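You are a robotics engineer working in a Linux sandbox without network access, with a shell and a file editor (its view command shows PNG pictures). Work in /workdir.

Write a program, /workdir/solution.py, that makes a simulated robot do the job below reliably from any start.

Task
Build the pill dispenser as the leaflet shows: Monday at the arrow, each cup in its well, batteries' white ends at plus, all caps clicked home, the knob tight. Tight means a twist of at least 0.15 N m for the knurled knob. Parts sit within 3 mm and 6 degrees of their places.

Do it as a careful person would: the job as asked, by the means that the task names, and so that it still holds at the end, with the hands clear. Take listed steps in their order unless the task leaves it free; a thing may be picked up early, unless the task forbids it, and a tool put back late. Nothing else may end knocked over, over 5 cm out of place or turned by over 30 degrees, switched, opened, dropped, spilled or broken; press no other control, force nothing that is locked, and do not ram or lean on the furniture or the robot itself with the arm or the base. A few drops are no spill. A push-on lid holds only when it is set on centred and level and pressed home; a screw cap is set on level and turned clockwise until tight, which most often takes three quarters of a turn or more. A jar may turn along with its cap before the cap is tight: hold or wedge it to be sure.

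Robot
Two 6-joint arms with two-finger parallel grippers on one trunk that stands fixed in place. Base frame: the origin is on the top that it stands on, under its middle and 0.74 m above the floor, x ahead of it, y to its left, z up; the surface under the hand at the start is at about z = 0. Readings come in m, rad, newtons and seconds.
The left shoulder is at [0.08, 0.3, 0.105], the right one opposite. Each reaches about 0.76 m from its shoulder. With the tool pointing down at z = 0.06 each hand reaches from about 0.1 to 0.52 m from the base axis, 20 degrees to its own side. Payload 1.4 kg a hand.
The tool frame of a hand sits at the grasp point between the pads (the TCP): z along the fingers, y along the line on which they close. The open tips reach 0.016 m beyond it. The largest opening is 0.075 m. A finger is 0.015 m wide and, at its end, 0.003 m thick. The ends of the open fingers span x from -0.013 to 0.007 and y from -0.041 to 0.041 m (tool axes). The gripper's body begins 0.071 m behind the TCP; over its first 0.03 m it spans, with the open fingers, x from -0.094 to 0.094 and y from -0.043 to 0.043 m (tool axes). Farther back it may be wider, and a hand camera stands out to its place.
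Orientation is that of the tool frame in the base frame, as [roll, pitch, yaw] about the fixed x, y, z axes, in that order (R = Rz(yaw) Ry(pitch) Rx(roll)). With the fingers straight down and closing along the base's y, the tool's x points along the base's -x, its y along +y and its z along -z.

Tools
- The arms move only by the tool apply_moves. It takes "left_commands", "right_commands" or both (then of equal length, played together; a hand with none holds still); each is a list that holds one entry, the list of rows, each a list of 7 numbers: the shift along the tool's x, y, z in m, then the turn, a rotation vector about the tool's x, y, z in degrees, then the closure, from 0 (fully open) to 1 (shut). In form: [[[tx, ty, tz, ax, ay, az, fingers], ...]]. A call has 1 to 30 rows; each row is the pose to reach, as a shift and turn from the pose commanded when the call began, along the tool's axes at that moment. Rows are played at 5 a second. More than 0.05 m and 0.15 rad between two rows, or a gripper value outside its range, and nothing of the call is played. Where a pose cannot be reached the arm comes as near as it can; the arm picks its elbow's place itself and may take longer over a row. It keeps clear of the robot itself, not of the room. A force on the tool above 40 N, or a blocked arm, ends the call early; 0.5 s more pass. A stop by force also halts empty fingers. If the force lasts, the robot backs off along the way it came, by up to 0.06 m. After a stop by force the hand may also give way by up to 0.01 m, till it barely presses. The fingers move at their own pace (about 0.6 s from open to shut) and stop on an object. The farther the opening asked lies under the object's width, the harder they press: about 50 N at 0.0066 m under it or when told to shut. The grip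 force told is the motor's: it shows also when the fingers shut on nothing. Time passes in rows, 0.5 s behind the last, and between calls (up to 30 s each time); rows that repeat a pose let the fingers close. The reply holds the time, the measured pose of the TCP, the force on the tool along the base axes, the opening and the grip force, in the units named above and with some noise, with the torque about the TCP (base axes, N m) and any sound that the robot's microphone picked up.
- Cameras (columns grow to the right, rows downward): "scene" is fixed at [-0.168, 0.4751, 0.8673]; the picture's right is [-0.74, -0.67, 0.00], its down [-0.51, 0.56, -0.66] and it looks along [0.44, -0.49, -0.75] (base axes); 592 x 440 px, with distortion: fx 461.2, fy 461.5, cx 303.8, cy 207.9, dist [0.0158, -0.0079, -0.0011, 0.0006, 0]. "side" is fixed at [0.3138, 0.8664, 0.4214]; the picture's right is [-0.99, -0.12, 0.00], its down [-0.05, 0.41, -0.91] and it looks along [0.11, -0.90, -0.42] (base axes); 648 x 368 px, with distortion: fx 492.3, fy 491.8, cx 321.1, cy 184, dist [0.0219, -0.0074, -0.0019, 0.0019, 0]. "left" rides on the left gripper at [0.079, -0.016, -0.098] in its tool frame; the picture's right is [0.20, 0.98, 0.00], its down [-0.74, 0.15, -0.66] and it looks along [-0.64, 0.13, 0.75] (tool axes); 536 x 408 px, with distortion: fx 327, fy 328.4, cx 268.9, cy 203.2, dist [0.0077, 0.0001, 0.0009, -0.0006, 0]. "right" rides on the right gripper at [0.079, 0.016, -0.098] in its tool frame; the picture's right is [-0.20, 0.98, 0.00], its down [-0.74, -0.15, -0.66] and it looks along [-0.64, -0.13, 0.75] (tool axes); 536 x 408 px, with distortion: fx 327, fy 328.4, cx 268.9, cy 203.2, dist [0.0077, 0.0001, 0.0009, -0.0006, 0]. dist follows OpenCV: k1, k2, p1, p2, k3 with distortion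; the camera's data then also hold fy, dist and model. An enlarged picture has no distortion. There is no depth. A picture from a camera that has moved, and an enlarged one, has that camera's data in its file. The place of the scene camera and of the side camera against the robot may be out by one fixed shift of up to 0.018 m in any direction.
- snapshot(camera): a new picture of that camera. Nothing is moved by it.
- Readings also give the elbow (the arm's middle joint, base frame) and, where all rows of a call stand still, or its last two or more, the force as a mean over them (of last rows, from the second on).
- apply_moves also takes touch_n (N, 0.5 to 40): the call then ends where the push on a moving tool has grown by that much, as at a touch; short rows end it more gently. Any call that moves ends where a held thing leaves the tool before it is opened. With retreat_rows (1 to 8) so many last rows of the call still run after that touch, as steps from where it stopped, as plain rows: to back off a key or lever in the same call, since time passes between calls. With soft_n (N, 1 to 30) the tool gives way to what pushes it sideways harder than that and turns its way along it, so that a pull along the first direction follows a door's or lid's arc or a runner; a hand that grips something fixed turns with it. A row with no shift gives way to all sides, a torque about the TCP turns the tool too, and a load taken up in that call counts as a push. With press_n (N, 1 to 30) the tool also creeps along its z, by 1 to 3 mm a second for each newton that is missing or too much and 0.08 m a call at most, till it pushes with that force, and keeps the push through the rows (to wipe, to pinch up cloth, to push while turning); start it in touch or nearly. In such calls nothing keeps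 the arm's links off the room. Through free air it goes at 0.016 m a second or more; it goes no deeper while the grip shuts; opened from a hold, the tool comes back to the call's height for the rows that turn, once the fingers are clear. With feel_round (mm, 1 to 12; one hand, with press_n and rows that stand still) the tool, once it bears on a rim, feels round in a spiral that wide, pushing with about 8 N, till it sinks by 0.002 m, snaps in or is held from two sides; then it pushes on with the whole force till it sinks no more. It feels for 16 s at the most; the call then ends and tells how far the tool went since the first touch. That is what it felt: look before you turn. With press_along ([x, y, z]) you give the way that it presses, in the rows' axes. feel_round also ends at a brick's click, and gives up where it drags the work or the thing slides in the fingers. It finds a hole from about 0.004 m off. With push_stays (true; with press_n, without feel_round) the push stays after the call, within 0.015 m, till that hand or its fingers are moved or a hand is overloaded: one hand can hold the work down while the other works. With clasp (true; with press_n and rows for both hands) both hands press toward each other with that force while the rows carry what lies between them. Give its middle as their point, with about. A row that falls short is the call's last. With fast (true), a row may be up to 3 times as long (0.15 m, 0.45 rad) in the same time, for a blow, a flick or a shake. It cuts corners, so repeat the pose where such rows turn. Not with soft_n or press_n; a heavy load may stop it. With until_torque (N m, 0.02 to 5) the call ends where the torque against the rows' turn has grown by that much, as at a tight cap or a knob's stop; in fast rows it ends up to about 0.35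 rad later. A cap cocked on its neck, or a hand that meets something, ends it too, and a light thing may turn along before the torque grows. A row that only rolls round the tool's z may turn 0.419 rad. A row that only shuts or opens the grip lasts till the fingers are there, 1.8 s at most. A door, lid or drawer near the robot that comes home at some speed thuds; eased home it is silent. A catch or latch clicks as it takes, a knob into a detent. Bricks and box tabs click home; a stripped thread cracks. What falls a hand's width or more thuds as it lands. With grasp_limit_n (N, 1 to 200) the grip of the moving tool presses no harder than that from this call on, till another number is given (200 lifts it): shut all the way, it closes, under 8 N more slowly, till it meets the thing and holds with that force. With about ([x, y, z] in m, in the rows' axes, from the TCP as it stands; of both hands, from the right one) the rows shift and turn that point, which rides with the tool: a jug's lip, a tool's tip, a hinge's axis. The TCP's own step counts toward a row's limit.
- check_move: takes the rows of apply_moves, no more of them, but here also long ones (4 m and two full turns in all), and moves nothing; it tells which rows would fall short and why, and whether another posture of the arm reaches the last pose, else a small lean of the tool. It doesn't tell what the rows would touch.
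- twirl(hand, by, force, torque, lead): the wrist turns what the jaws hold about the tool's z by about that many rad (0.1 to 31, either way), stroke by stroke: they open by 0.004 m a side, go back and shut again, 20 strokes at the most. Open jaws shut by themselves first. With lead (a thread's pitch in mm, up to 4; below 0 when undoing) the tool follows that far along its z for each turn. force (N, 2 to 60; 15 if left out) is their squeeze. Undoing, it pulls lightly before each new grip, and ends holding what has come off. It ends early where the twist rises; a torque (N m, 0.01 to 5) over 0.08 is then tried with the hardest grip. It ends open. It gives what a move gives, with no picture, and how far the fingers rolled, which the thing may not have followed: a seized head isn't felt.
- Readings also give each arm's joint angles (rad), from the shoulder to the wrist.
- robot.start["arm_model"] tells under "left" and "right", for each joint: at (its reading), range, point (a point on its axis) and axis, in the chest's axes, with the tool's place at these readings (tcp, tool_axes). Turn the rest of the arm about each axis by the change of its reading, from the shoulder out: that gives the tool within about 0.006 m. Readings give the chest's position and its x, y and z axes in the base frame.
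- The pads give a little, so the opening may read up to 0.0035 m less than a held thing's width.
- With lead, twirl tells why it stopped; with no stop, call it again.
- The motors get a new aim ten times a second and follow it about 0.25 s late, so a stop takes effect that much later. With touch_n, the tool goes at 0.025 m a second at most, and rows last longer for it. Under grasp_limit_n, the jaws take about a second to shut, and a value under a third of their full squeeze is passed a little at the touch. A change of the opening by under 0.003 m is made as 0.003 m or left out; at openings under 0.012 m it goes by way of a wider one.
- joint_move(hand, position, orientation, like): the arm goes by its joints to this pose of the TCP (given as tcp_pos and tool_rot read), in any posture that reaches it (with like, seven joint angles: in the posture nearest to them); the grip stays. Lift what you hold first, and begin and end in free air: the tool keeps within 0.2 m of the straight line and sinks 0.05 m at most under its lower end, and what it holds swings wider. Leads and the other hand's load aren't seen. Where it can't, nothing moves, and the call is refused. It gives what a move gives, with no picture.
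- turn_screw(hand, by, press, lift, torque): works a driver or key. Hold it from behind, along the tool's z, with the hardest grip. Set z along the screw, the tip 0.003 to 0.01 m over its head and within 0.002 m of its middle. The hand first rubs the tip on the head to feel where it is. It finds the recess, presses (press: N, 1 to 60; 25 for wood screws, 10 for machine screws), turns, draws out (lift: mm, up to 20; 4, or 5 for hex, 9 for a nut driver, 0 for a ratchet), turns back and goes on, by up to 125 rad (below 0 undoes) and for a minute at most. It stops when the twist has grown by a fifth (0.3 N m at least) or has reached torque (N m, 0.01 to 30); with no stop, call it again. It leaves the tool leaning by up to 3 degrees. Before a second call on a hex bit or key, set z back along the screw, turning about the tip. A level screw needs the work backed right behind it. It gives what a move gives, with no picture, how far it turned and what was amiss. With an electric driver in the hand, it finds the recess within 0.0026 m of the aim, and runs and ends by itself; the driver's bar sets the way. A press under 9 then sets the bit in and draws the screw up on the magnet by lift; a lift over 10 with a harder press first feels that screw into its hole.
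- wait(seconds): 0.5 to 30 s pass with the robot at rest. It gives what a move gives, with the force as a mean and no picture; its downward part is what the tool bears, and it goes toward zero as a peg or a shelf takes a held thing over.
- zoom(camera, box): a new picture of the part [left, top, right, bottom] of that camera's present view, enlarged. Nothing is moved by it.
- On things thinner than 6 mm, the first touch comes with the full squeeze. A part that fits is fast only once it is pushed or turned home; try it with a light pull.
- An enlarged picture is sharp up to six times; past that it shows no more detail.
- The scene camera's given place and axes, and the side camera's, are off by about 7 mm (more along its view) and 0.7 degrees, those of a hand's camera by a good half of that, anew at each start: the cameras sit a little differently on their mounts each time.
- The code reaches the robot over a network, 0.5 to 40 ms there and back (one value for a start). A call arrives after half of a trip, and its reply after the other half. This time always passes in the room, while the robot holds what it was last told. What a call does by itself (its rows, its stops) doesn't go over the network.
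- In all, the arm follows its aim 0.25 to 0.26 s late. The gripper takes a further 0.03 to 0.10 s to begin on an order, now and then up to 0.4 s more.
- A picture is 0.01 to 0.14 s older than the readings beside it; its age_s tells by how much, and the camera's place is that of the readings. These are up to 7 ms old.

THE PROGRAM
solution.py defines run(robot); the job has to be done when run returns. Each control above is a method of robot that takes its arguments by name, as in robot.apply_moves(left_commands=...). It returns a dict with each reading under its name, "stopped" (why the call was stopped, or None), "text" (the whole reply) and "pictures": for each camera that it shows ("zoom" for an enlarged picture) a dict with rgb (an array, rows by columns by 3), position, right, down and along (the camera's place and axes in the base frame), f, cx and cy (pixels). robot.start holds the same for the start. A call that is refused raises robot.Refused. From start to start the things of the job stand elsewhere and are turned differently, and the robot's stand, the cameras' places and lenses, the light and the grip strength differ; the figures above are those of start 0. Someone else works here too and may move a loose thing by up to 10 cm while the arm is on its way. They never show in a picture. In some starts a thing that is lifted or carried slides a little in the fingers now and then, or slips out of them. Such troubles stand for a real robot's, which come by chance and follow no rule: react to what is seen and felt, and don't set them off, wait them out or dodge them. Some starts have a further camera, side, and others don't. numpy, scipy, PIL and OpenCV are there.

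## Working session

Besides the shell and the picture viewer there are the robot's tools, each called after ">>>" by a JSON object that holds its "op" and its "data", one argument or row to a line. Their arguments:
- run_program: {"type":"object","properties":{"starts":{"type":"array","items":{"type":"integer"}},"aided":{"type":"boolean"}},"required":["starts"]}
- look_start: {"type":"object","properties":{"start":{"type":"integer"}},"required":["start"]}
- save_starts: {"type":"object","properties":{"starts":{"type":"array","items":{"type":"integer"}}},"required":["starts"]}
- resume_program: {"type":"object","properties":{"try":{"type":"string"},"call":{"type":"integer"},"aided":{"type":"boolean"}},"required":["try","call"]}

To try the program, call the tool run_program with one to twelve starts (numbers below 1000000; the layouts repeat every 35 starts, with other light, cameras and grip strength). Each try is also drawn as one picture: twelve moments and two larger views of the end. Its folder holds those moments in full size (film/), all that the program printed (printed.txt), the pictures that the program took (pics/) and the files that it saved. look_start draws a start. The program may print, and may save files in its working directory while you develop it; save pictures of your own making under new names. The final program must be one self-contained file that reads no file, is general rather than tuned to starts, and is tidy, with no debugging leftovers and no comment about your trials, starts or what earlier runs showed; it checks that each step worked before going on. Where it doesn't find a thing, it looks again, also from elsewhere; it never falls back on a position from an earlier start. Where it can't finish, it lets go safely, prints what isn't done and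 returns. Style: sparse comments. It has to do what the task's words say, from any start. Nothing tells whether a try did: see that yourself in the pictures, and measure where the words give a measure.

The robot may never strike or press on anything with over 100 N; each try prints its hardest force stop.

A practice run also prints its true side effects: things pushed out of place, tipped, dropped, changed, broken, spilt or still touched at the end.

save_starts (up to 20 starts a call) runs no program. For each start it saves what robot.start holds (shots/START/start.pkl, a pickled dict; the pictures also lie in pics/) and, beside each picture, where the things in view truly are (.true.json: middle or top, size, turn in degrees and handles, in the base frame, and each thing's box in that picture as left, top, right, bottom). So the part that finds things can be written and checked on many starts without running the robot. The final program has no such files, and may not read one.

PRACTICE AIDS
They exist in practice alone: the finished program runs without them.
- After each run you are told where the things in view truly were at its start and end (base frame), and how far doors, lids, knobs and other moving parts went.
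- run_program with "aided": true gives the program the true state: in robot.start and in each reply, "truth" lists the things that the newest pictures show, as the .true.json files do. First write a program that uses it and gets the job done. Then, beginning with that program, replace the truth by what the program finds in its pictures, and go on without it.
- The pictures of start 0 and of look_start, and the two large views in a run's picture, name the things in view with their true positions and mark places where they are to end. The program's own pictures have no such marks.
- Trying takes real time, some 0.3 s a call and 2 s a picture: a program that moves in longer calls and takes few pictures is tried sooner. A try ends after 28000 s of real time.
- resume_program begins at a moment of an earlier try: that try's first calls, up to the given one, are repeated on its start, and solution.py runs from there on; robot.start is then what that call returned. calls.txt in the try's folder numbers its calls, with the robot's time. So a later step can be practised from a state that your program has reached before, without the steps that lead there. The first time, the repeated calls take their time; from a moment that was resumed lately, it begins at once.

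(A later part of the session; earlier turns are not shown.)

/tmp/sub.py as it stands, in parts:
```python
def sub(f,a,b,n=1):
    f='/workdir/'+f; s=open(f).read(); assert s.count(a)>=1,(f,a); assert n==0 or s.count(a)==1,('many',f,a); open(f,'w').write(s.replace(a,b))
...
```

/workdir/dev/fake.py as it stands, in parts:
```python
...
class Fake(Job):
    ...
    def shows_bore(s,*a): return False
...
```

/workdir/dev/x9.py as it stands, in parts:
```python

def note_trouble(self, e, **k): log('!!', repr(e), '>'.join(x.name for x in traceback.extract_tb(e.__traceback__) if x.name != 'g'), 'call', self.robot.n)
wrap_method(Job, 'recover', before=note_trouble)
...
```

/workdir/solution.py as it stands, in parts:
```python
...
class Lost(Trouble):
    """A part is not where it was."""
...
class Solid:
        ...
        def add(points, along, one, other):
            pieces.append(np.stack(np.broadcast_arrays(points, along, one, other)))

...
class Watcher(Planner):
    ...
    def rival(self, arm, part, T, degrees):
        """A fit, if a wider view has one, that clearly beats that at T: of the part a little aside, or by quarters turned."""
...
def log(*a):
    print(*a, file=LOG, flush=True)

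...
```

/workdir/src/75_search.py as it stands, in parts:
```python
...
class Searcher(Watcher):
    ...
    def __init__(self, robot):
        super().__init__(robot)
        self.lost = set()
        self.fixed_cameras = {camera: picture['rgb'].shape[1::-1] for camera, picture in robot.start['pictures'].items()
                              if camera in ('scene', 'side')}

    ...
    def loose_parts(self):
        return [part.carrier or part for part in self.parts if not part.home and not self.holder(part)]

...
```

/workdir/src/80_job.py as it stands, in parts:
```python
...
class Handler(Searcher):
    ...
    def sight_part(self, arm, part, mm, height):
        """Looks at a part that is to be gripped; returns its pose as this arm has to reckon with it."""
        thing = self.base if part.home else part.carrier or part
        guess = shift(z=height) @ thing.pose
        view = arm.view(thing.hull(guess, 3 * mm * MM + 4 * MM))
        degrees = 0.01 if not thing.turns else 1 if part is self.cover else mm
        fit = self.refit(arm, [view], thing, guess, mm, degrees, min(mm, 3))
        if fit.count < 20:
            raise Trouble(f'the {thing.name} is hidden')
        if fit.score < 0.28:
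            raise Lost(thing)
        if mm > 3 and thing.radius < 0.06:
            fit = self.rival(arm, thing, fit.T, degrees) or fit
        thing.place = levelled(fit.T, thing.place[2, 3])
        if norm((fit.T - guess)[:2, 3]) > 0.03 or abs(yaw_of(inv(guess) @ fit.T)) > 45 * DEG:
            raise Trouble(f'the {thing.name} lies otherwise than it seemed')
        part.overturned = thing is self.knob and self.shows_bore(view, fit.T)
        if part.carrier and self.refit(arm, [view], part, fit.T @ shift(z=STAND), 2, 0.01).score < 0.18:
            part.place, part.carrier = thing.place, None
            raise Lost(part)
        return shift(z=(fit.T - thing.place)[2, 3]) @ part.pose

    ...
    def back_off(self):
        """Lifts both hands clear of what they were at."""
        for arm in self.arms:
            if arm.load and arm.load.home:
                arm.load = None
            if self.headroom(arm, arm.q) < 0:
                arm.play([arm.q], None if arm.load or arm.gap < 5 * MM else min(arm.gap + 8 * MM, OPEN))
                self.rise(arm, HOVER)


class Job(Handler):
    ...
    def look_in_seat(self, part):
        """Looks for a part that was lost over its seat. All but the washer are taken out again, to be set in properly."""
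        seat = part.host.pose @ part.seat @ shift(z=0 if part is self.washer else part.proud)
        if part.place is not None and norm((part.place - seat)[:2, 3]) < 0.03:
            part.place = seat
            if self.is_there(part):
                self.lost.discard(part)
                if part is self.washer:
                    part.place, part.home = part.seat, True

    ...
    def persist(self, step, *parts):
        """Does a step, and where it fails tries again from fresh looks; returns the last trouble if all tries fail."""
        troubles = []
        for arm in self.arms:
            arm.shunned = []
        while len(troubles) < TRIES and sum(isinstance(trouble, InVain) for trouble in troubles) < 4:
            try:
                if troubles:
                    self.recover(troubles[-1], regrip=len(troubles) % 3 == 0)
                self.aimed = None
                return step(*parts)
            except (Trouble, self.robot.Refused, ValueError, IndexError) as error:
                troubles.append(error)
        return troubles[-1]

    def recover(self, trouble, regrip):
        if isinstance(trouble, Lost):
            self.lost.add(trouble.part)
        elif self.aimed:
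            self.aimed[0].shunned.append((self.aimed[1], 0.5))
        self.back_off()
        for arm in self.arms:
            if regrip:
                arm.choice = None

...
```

```bash
cd /workdir && sed -n '/call 318/,/call 632/p' runs/046_start178/log.txt | cut -c1-190 | head -120; sed -n 1,45p runs/046_start178/log.txt | cut -c1-170
```

```text
## battery right tilt 28 shunned 0 final True call 318 t 305 real 680 cpu 98
  catch up right 0.10 [  2.4   2.1   5.4 |  0.4 -0.6  -0.1]
  322 refit battery 0.33 n 167 [ -2.9   1.1   8.2 | -0.0  0.0   3.0]
  323 refit battery 0.59 n 51 [ -1.8  -3.0  -1.7 | -0.0  0.0   3.5]
  323 refit battery 0.36 n 80 [ -0.5  -1.5  -0.0 | -0.0  0.0   3.4]
  323 refit battery 0.08 n 102 [ -0.2   0.8   0.1 |  0.0  0.0   2.0]
  333 lower True to 16.2 [  0.5  -1.1  15.2 | -0.2  0.1  -0.1] [4.8 3.2 1.2]
  334 refit battery 0.29 n 184 [  0.1  -1.8  -0.0 | -0.0 -0.0  -0.4]
  340 lower True to 1.5 [ -0.2  -0.5   0.0 |  0.1  0.1   0.1] [-2.8 -1.3  0.6]
  350 refit battery 0.38 n 111 [  0.1  -0.0  -0.7 |  0.0 -0.0   0.1]
  took: gap 12.9 grip vs plan [  3.9  -0.1   2.3 | -0.1  0.3   0.1]
  357 grip 0.36 n 65 [  0.1   0.0   0.1 |  0.0 -0.1   0.0] gap 12.9
  357 grip loose 0.32 n 71 [  0.7  -0.1   0.2 | -0.0 -0.8  -0.0] gap 12.9
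  357 refit base 0.70 n 573 [ -0.2  -0.4   1.9 |  0.2 -0.2   0.0]
    seen rel [ -4.9  -2.3  65.0 |  0.0 -0.7   0.8] 
  367 lower True to 16.4 [  0.5   0.4  17.0 | -0.0 -0.2   0.0] [-3.8  1.1  0.6]
  369 grip 0.54 n 75 [ -0.2  -0.0  -0.1 |  0.0 -0.1   0.0] gap 12.9
  369 grip loose 0.50 n 82 [  0.7  -0.0  -0.9 | -0.0 -1.3  -0.1] gap 12.9
  369 refit base 0.72 n 794 [ -0.2   0.9  -1.9 |  0.2 -0.0  -0.1]
    seen rel [ -1.0   1.0  18.7 |  0.1  0.5   0.1] 
  381 lower False to -1.1 [  0.9  -0.6   4.7 | -0.3 -0.2   0.0] [-1.5  0.3  1.7]
  383 grip 0.05 n 58 [ -0.0  -0.0  -0.0 | -0.0 -0.0  -0.0] gap 12.9
  383 grip loose 0.08 n 59 [  0.1  -0.1   0.6 |  0.0 -5.3  -0.0] gap 12.9
  383 refit base 0.70 n 785 [  0.4   0.3  -0.0 |  0.2 -0.1   0.1]
    seen rel [ -0.7   1.6   4.7 |  0.3  0.4   0.0] 
  push 12 [ -2.5   0.2  -4.6 |  0.5  1.1  -0.1]
  push 18 [  0.3  -1.2  -3.0 | -0.2  0.7  -0.0]
  push 25 [ -0.5  -1.3  -1.1 |  0.4  0.8  -0.2]
  push 32 [  0.0   0.3  -0.5 |  0.3  0.2  -0.3]
  405 lower True to 16.4 [ -0.1  -1.3  16.0 |  0.1  0.1  -0.2] [-1.3 -0.4  1.2]
  407 grip 0.10 n 75 [ -0.1  -0.1  -0.0 | -0.0  0.1  -0.1] gap 12.9
  407 grip loose 0.13 n 73 [  1.2  -0.1  -0.3 | -0.0  3.0  -0.0] gap 12.9
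  407 refit base 0.79 n 810 [  0.4   1.2   0.3 |  0.2 -0.1   0.2]
    seen rel [  0.3   3.0  15.3 | -0.2 -0.0  -0.2] 
  427 lower True to -1.1 [  0.3  -0.9  -0.3 |  0.0 -0.1  -0.1] [1.5 0.1 1.5]
  429 grip 0.07 n 45 [  0.0   0.1   0.0 |  0.0 -0.0   0.0] gap 12.9
  429 grip loose 0.19 n 42 [  3.5   0.0   4.4 |  0.0 -12.7   0.0] gap 12.9
  429 refit base 0.73 n 775 [ -0.1  -1.1   0.3 |  0.2 -0.1  -0.2]
    seen rel [ -1.2  -0.9  -0.9 | -0.1  0.3   0.1] 
  push 12 [ -3.4   1.8  -4.0 |  0.9  1.3   0.0]
  push 18 [  0.3   0.5  -0.1 |  0.3 -0.1  -0.1]
  push 25 [  0.1  -0.5  -0.0 |  0.5  0.5  -0.1]
  push 32 [  0.4   0.5  -0.4 |  0.1  0.5  -0.0]
  451 lower True to 16.4 [  0.5   0.8  18.0 | -0.1 -0.1   0.2] [-4.1 -0.6 -0.6]
  453 grip 0.07 n 76 [  0.2   0.0   0.1 |  0.0 -0.0   0.0] gap 12.9
  453 grip loose 0.19 n 76 [ -2.0   0.3   5.2 |  0.1 -1.4   0.2] gap 12.9
  453 refit base 0.79 n 801 [  0.0   0.8  -0.8 |  0.2 -0.1   0.1]
    seen rel [ -0.9   0.7  18.4 |  0.1  0.3   0.1] 
  467 lower True to -1.1 [  0.1  -0.2  -0.1 | -0.1 -0.0  -0.1] [-0.1  0.1  1.1]
  469 grip 0.06 n 50 [  0.0   0.0   0.0 |  0.0 -0.0   0.0] gap 12.9
  469 grip loose 0.14 n 47 [  3.6  -0.0   3.5 |  0.0 -11.4  -0.0] gap 12.9
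  469 refit base 0.73 n 769 [ -0.0  -0.9   0.1 |  0.2 -0.1  -0.2]
    seen rel [ -0.7   0.7  -0.2 |  0.1  0.2   0.2] 
  push 12 [ -3.3   2.2  -4.0 |  0.8  1.3   0.1]
  push 18 [ -0.2  -0.5   0.0 |  0.1  0.2  -0.1]
  push 25 [  0.0   0.4  -0.6 |  0.1  0.1  -0.2]
  push 32 [  0.5   0.6  -0.6 |  0.3 -0.1  -0.3]
!! InVain("the battery doesn't go in") persist>fit_in>set_in>insert call 487
  495 grip 0.01 n 96 [ -0.0   0.0  -0.0 | -0.0 -0.0  -0.0] gap 12.9
  495 grip loose 0.03 n 133 [  3.4  -0.0   3.5 | -0.0 -11.7  -0.0] gap 12.9
  505 lower True to 10.0 [  0.0  -0.1   9.5 | -0.0 -0.1  -0.2] [1.2 0.2 2.6]
  517 lower False to -12.5 [  0.9   0.4  -0.4 | -0.0 -0.1   0.0] [1.2 0.2 4.4]
  put down at [ 0.49 -0.05] call 522
## battery right tilt 12 shunned 1 final True call 524 t 412 real 970 cpu 104
  catch up right 0.10 [  1.9   1.6   4.9 |  0.7 -1.0   0.0]
  528 refit battery 0.35 n 142 [  0.7   0.7   0.9 |  0.0 -0.0  -3.4]
  529 refit battery 0.36 n 113 [ -0.9  -0.7  -0.2 | -0.0  0.0  -3.2]
  529 refit battery 0.30 n 108 [ -1.0  -2.0  -0.8 | -0.0  0.0  -3.2]
  529 refit battery 0.12 n 101 [  0.3   1.4   0.6 |  0.0 -0.0  -3.7]
  539 lower True to 16.2 [ -0.1   1.0  15.3 | -0.0  0.3  -0.3] [2.7 1.1 0.3]
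  540 refit battery 0.22 n 181 [ -0.8  -2.7   5.7 | -0.0  0.0  -0.2]
!! Lost('the battery is not where it was') persist>fit_in>set_in>fetch>grasp>sight_part call 540
  found battery [ 0.46 -0.06] call 548
## battery right tilt 12 shunned 1 final True call 550 t 423 real 995 cpu 106
  554 refit battery 0.81 n 135 [  5.9   5.7   4.9 |  0.0 -0.0   1.7]
  555 refit battery 0.83 n 101 [ -4.4  -0.7   4.2 |  0.0  0.0   1.8]
  555 refit battery 0.48 n 89 [ -1.1   0.0   2.2 |  0.0  0.0   1.9]
  555 refit battery 0.14 n 88 [ -0.3   3.5   0.7 |  0.0  0.0  -1.2]
  565 lower True to 16.2 [  0.1   0.5  14.5 |  0.0  0.0  -0.0] [1.  1.1 1.7]
  566 refit battery 0.65 n 175 [ -0.8   0.7   0.2 |  0.0 -0.0   0.1]
  572 lower True to 1.5 [ -0.2  -0.6   1.5 | -0.1  0.0   0.0] [2.6 2.  0.7]
  582 refit battery 0.61 n 82 [  0.2  -0.2   0.0 | -0.0 -0.0  -0.1]
  took: gap 13.3 grip vs plan [ -0.3  -0.2  -0.5 |  0.1 -0.1   0.0]
  589 grip 0.87 n 49 [  0.1  -0.0   0.0 | -0.0  0.0  -0.1] gap 13.3
  589 grip loose 0.88 n 49 [  0.3  -0.0  -0.1 | -0.0  0.3  -0.0] gap 13.3
  589 refit base 0.81 n 719 [ -0.1  -0.8   1.5 | -0.0 -0.2   0.1]
    seen rel [ -3.7  -3.0  71.0 | -0.2 -0.4   0.4] 
  599 lower True to 16.4 [ -0.3   1.0  16.5 |  0.1  0.1   0.0] [-0.4  0.5  1.6]
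  601 grip 0.92 n 61 [  0.0   0.0  -0.1 |  0.0 -0.0   0.0] gap 13.3
  601 grip loose 0.93 n 61 [  0.2   0.1  -0.4 |  0.0  0.1   0.0] gap 13.3
  601 refit base 0.80 n 734 [  0.4   0.7  -1.7 |  0.1 -0.1   0.1]
    seen rel [  0.0   0.0  17.7 |  0.0  0.2   0.0] 
  619 lower False to -1.1 [  0.2   1.3   5.6 | -0.1 -0.0   0.1] [ 1.5 -1.5  4.4]
  621 grip 0.91 n 43 [  0.1   0.0  -0.0 |  0.0  0.1   0.0] gap 13.3
  621 grip loose 0.93 n 42 [  0.5   0.0  -0.5 |  0.0  0.3   0.1] gap 13.3
  621 refit base 0.78 n 725 [  0.6   1.1  -0.6 |  0.0 -0.2   0.1]
    seen rel [ -0.4  -0.0   5.5 | -0.1  0.2   0.0] 
   [623 apply_moves] heard: snap
  push 12 [ -0.9  -0.3  -4.4 |  0.1  1.2  -0.1]
  done 
== state 1 call 630 t 462
## alarm lens right tilt 36 shunned 0 final True call 632 t 462 real 1093 cpu 109
  catch up left 0.70 [  0.9   0.9   0.7 |  0.1 -0.2   0.4]
  catch up right 0.70 [ -0.1  -2.1   0.3 | -0.1  0.1   0.2]
  catch up right 0.45 [ -0.6   2.1  -0.5 |  0.3 -0.0  -0.3]
  found base [ 0.31 -0.39] call 13
  catch up right 0.30 [  0.4   0.6  -0.8 |  0.1 -0.0   0.1]
  catch up left 0.45 [ -7.3  -1.1   2.0 | -0.4  0.4  -0.6]
  22 relocate left base 0.37 n 231 [ -2.3  38.5 -13.7 |  1.1  2.5  -9.2] gap 75 mount [  4.3  -5.0  -3.4 |  0.1 -0.0   0.0]
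  catch up left 0.30 [ -3.8  -0.4   1.3 | -0.4 -0.0  -0.2]
  26 relocate left base 0.37 n 229 [ -5.1  47.6  -7.1 |  3.5  0.8  10.4] gap 75 mount [  4.5  -5.1  -3.7 |  0.1 -0.0  -0.0]
  catch up left 0.19 [  0.5   0.3  -7.5 |  1.0  0.5   0.3]
  30 relocate left base 0.28 n 192 [-18.1  44.6  -2.4 |  1.8 -0.5  -7.6] gap 75 mount [  4.6  -5.1  -3.8 |  0.1 -0.1  -0.0]
  catch up left 0.12 [ -2.3  -2.0  -2.2 |  0.5 -0.1  -0.1]
  34 relocate left base 0.28 n 208 [-18.6  67.9  -7.5 |  2.4 -0.4  10.2] gap 75 mount [  4.6  -5.2  -4.0 |  0.1 -0.1  -0.0]
  38 relocate left base 0.27 n 268 [-13.8  53.7  -4.5 |  4.7 -0.3  11.7] gap 75 mount [  4.7  -5.2  -4.1 |  0.1 -0.1  -0.1]
  42 relocate left base 0.25 n 255 [-12.8  32.2 -10.7 |  1.5 -1.2  -4.1] gap 75 mount [  4.7  -5.2  -4.1 |  0.1 -0.1  -0.1]
  46 relocate left base 0.37 n 228 [ -4.2  43.9  -9.8 |  0.9  1.8 -12.3] gap 75 mount [  4.7  -5.2  -4.1 |  0.1 -0.1  -0.1]
  50 relocate left base 0.25 n 209 [-17.7  56.0  -6.5 |  2.2 -0.7  -7.4] gap 75 mount [  4.7  -5.2  -4.1 |  0.1 -0.1  -0.1]
  54 relocate left base 0.38 n 197 [-12.1  59.2  -7.7 |  3.1  2.0   7.0] gap 75 mount [  4.7  -5.2  -4.1 |  0.1 -0.1  -0.1]
  58 relocate left base 0.41 n 200 [ -7.2  49.7 -14.0 |  1.8  1.9 -13.0] gap 75 mount [  4.7  -5.2  -4.1 |  0.1 -0.1  -0.1]
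!! Trouble('the base is not seen well enough') persist>survey>survey>calibrate call 58
  catch up right 0.19 [ -1.3  -0.6   1.3 |  0.0 -0.2  -0.2]
  catch up right 0.12 [ -2.2  -2.3  -0.5 | -0.1  0.1   0.2]
  found base [ 0.31 -0.34] call 110
  114 relocate left base 0.78 n 196 [ -7.8  -1.7 -15.2 |  1.7  4.0  -1.6] gap 75 mount [  4.7  -5.2  -4.1 |  0.1 -0.1  -0.1]
    noted True marks 1
  catch up left 0.10 [ -1.9  -1.3   4.5 | -0.1  0.0  -0.1]
  118 relocate left base 0.72 n 238 [ -3.8  -4.9   4.0 | -0.2  0.1  -0.1] gap 75 mount [  4.7  -5.2  -4.1 |  0.1 -0.1  -0.1]
    noted True marks 1
  catch up left 0.10 [  2.2   0.7  -4.7 |  0.3  0.4   0.2]
  122 relocate left base 0.78 n 224 [  1.2   0.1   1.6 | -0.7 -0.2   0.0] gap 75 mount [  4.7  -5.2  -4.1 |  0.1 -0.1  -0.1]
    noted True marks 1
  126 relocate left base 0.74 n 211 [ -0.5  -0.1  -0.0 | -0.0 -0.0  -0.1] gap 75 mount [  4.7  -5.2  -4.1 |  0.1 -0.1  -0.1]
    noted True marks 1
  catch up left 0.10 [ -1.2  -0.3   4.8 | -0.3 -0.3  -0.2]
  130 relocate left base 0.81 n 282 [  0.6   0.1   0.1 | -0.2  0.2  -0.3] gap 75 mount [  4.7  -5.2  -4.1 |  0.1 -0.1  -0.1]
    noted True marks 1
  134 relocate left base 0.69 n 172 [  1.4   0.5   0.4 |  0.1 -0.1   0.1] gap 75 mount [  4.7  -5.2  -4.1 |  0.1 -0.1  -0.1]
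    noted True marks 1
  141 relocate right base 0.86 n 338 [ -4.2 -15.6  -4.5 | -3.3 -3.0  -0.7] gap 74 mount [  0.0  -2.9   0.2 | -0.1 -0.0   0.2]
    noted True marks 1
  145 relocate right base 0.89 n 344 [ -1.1   6.2  -1.9 |  1.1 -0.3  -0.0] gap 74 mount [  0.0  -2.9   0.2 | -0.2 -0.0   0.2]
    noted True marks 1
  149 relocate right base 0.87 n 297 [  0.7  -1.1   0.7 |  0.3 -0.5  -0.2] gap 74 mount [  0.1  -2.9   0.2 | -0.2 -0.0   0.2]
    noted True marks 1
  153 relocate right base 0.86 n 290 [ -0.8   0.9   0.5 |  0.1  0.3   0.2] gap 74 mount [  0.1  -2.9   0.3 | -0.2 -0.1   0.3]
```

```bash
cd /workdir && export OMP_NUM_THREADS=1 OPENBLAS_NUM_THREADS=1 && python - <<'EOF'
exec(open('/workdir/dev/sub.py').read())
sub('src/80_job.py','''            fit = self.rival(arm, thing, fit.T, degrees) or fit
''','''            fit = self.rival(arm, thing, fit.T, degrees) or fit
            if fit.score < 0.45 and thing not in self.found_again:
                raise Lost(thing)
''')
sub('src/75_search.py','''        self.lost = set()
''','''        self.lost, self.found_again = set(), set()
''')
sub('src/75_search.py','''            self.lost.discard(part)
            if part is self.base:''','''            self.lost.discard(part)
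            self.found_again.add(part)
            if part is self.base:''')
sub('src/80_job.py','''self.recover(troubles[-1], regrip=len(troubles) % 3 == 0)''','''self.recover(troubles[-1], parts, afresh=len(troubles) % 3 == 0)''')
sub('src/80_job.py','''    def recover(self, trouble, regrip):''','''    def recover(self, trouble, parts, afresh):''')
sub('src/80_job.py','''        for arm in self.arms:
            if regrip:
                arm.choice = None
''','''        if afresh:
            out_of_reach = isinstance(trouble, NoWay) and {part.carrier or part for part in parts} & set(self.loose_parts())
            self.lost.update(out_of_reach or ())
            for arm in self.arms:
                arm.choice, arm.shunned = None, [] if out_of_reach else arm.shunned
''')
EOF
sed -i 's/def note_trouble(self, e, \*\*k)/def note_trouble(self, e, *a, **k)/' dev/x9.py
dev/build.sh; grep -n "class Trouble" -A22 solution.py; grep -n "def sight_part" -A28 solution.py; grep -n "def recover" -A14 solution.py; awk 'length>132' solution.py | head; for d in runs/04[12]_*; do grep -h -A1 -E "^## .*final" $d/log.txt >/dev/null; done; cat dev/fake.py | head -50
```

```text
23:class Trouble(Exception):
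24-    """A step did not go as meant."""
25-
26-
27-class NoWay(Trouble):
28-    """The arm can't get there."""
29-
30-
31-class InVain(Trouble):
32-    """A search, or a run of tries, has come to nothing."""
33-
34-
35-class Lost(Trouble):
36-    """A part is not where it was."""
37-
38-    def __init__(self, part):
39-        super().__init__(f'the {part.name} is not where it was')
40-        self.part = part
41-
42-
43-# ---------------------------------------------------------------- geometry (on single poses or stacks of them)
44-
45-def about_axis(axis, angle):
1723:    def sight_part(self, arm, part, mm, height):
1724-        """Looks at a part that is to be gripped; returns its pose as this arm has to reckon with it."""
1725-        thing = self.base if part.home else part.carrier or part
1726-        guess = shift(z=height) @ thing.pose
1727-        view = arm.view(thing.hull(guess, 3 * mm * MM + 4 * MM))
1728-        degrees = 0.01 if not thing.turns else 1 if part is self.cover else mm
1729-        fit = self.refit(arm, [view], thing, guess, mm, degrees, min(mm, 3))
1730-        if fit.count < 20:
1731-            raise Trouble(f'the {thing.name} is hidden')
1732-        if fit.score < 0.28:
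1733-            raise Lost(thing)
1734-        if mm > 3 and thing.radius < 0.06:
1735-            fit = self.rival(arm, thing, fit.T, degrees) or fit
1736-            if fit.score < 0.45 and thing not in self.found_again:
1737-                raise Lost(thing)
1738-        thing.place = levelled(fit.T, thing.place[2, 3])
1739-        if norm((fit.T - guess)[:2, 3]) > 0.03 or abs(yaw_of(inv(guess) @ fit.T)) > 45 * DEG:
1740-            raise Trouble(f'the {thing.name} lies otherwise than it seemed')
1741-        part.overturned = thing is self.knob and self.shows_bore(view, fit.T)
1742-        if part.carrier and self.refit(arm, [view], part, fit.T @ shift(z=STAND), 2, 0.01).score < 0.18:
1743-            part.place, part.carrier = thing.place, None
1744-            raise Lost(part)
1745-        return shift(z=(fit.T - thing.place)[2, 3]) @ part.pose
1746-
1747-    @staticmethod
1748-    def shut(arm, part, width, slack=2.5 * MM):
1749-        arm.play([arm.q])
1750-        arm.set_gap(0, grasp_limit_n=part.squeeze)
1751-        if abs(arm.gap - width + 1.2 * MM) > slack:
2059:    def recover(self, trouble, parts, afresh):
2060-        if isinstance(trouble, Lost):
2061-            self.lost.add(trouble.part)
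2062-        elif self.aimed:
2063-            self.aimed[0].shunned.append((self.aimed[1], 0.5))
2064-        self.back_off()
2065-        if afresh:
2066-            out_of_reach = isinstance(trouble, NoWay) and {part.carrier or part for part in parts} & set(self.loose_parts())
2067-            self.lost.update(out_of_reach or ())
2068-            for arm in self.arms:
2069-                arm.choice, arm.shunned = None, [] if out_of_reach else arm.shunned
2070-
2071-    def steps(self):
2072-        """What is to be done, as (words, method, parts)."""
2073-        yield 'find the parts', self.survey, ()
"""Kinematic stand-in: checks grips, views and routes on all layouts."""
exec(open('/workdir/dev/lib.py').read())
exec(open('/workdir/dev/truthmap.py').read())
BEN=pickle.load(open('/workdir/dev/benches.pkl','rb'))
class R:
    class Refused(Exception): pass
class FFit:
    def __init__(s,T): s.T,s.score,s.count=T,0.9,100
    def seen(s,v): return 0.9
class FView: pass
def fplay(arm,path,gap=None,**o):
    arm.rows=getattr(arm,'rows',0)+len(path); arm.calls=getattr(arm,'calls',0)+1
    arm.q=np.array(path[-1]); arm.command=arm.reading=skeleton(arm.side,arm.q)[1]; arm.cut_short=arm.stopped='until_torque' in o
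    if gap is not None: arm.gap=gap if gap>0 else arm.expect; arm.closure=1-arm.gap/OPEN
def fview(arm,points=None):
    v=FView(); v.hand=arm.pose; v.picture=None; v.q=arm.q; return v
_src=open('/workdir/dev/t10.py').read(); exec(_src[_src.index('def prep'):_src.index('bd=')]+_src[_src.index('def cyl'):_src.index('K=list')])
PF={'px': 21.0, 'py': 95.4, 'ph': 37.2, 'pm': 20.9, 'r1': 31.5, 'h1': 97.9, 'm1': 12.1, 'sr': 41.9, 'sz': 109.3, 'sl': 0.01, 'sm': 30.7, 'um': 38.2, 'tr': 72.2, 'th': 82.4, 'tm': -11.9, 'pr': 2.4, 'cx': 77.9, 'cy': 16.3, 'cz': -109.2, 'cr': 21.3, 'dx': -33.6, 'dz': -75.0, 'dr': -218.5, 'palm': 7.7, 'bx': -25.6, 'wr': -89.8}
def frefusals(arm,path,gap=None):
    arm.checks=getattr(arm,'checks',0)+1; n=len(path)
    return list(np.flatnonzero(~(model(PF,prep(np.full(n,arm.side),np.asarray(path),np.full(n,gap or OPEN*(1-arm.closure))))>float(os.environ.get('SAFE',3)))))
Arm.refusals=frefusals
Arm.play=fplay; Arm.view=fview; Arm.find_fingers=lambda a,p:None; Arm.view_of=lambda a,p:fview(a); Arm.push=lambda a,f:setattr(a,'clicks',a.clicks+1)
class Fake(Job):
    def refit(s,arm,views,part,guess,*a): return FFit(guess)
    def shut(s,arm,part,width,*a): arm.gap=width-MM
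    def is_seated(s,*a): return True
    def is_keyed(s): return True
    def shows_bore(s,*a): return False
    def take_anyhow(s,part): s.anyhow=getattr(s,'anyhow',[])+[part.name[:7]+('*' if s.holder(part) else '')]; Job.take_anyhow(s,part)
    def put_down(s,arm,pose): s.downs=getattr(s,'downs',0)+1; Job.put_down(s,arm,pose)
    def locate(s,part): pass
    def inspect(s,part): s.look_at(part)
    def note_trouble(s,e): pass
    def refit_grip(s,arm,views,*a): return FFit(arm.pose@arm.grip)
    def relocate(s,arm,view,part,reach): return FFit(part.pose)
    def note(s,*a): return True
    def without_arms(s,v): return v
    def height_over(s,*a): return 0
def make(s,cls=None):
    r=R(); r.start=start_of(s); P=(cls or Fake)(r); set_truth(P,truth_of(s))
    for a in P.arms: a.lag=a.lag*0
    P.bench=flat(0.473 if s in(15,18) else 0.523,np.round((BEN[s]+0.01)/0.05)*0.05-0.01); P.room=MOUNTINGS+placed(BENCH,P.bench)
    for p in P.parts:
        if p.place is None:
            c=[flat(x,P.bench[1,3]+y) for x,y in((0.5,0.42),(0.42,0.42),(0.4,0.35),(0.3,0.3))] if p.name=='knob' else [flat(0.45,P.bench[1,3]-0.17,0,0.012)]
            p.place=max(c,key=lambda T:distance_to(P.obstacles(),T[None,:3,3],0.06)[0])
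    P.stand.place=levelled(P.washer.place)
    return P
if __name__=='__main__':
```

```bash
cd /workdir && export OMP_NUM_THREADS=1 OPENBLAS_NUM_THREADS=1 && python - <<'EOF'
exec(open('/workdir/dev/sub.py').read())
sub('src/80_job.py','''            out_of_reach = isinstance(trouble, NoWay) and {part.carrier or part for part in parts} & set(self.loose_parts())
            self.lost.update(out_of_reach or ())
            for arm in self.arms:
                arm.choice, arm.shunned = None, [] if out_of_reach else arm.shunned
''','''            for arm in self.arms:
                arm.choice = None
            if isinstance(trouble, NoWay):  # a part may only seem out of reach
                self.lost.update({part.carrier or part for part in parts} & set(self.loose_parts()))
''')
sub('dev/fake.py','''    def shows_bore(s,*a): return False
''','''    def shows_bore(s,*a): return False
    def rival(s,*a): return None
''')
EOF
dev/build.sh; timeout 200 python dev/fake.py 3 11 2>&1 | tail -5; python - <<'EOF'
# hover scores of all recorded first looks, to see how often the stricter bar would bite
import glob,re
sc=[]
for f in glob.glob('/workdir/runs/03[78]_*/log.txt')+glob.glob('/workdir/runs/04[12]_*/log.txt'):
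    L=open(f).read().split('\n')
    for i,l in enumerate(L):
        if l.startswith('## ') and ('final' in l or 'makeshift' in l):
            for m in L[i+1:i+8]:
                r=re.match(r'\s+\d+ refit (.*?) ([\d.]+) n (\d+)',m)
                if 'grip' in m or m.startswith('!!'): break
                if r: sc.append((float(r[2]),r[1],f.split('/')[3])); break
sc.sort(); print(len(sc),[s for s in sc if 0.28<=s[0]<0.5])
EOF
cp solution.py dev/solution_047.py.txt
```

```text
3 15s rows 1449 calls 488 shunned 1 downs 1  
11 26s rows 1480 calls 494 shunned 401 downs 2 ['battery', 'battery'] battery: no grip reaches the battery fit_in>set_in>fetch>take_anyhow>take_anyhow>makeshift_move
721 [(0.43, 'Thursday cup', '042_start167'), (0.44, 'alarm lens', '041_start154'), (0.44, 'cover', '037_start85'), (0.46, 'cover', '037_start90'), (0.47, 'Thursday cup', '042_start171'), (0.49, 'cover', '037_start75')]
```

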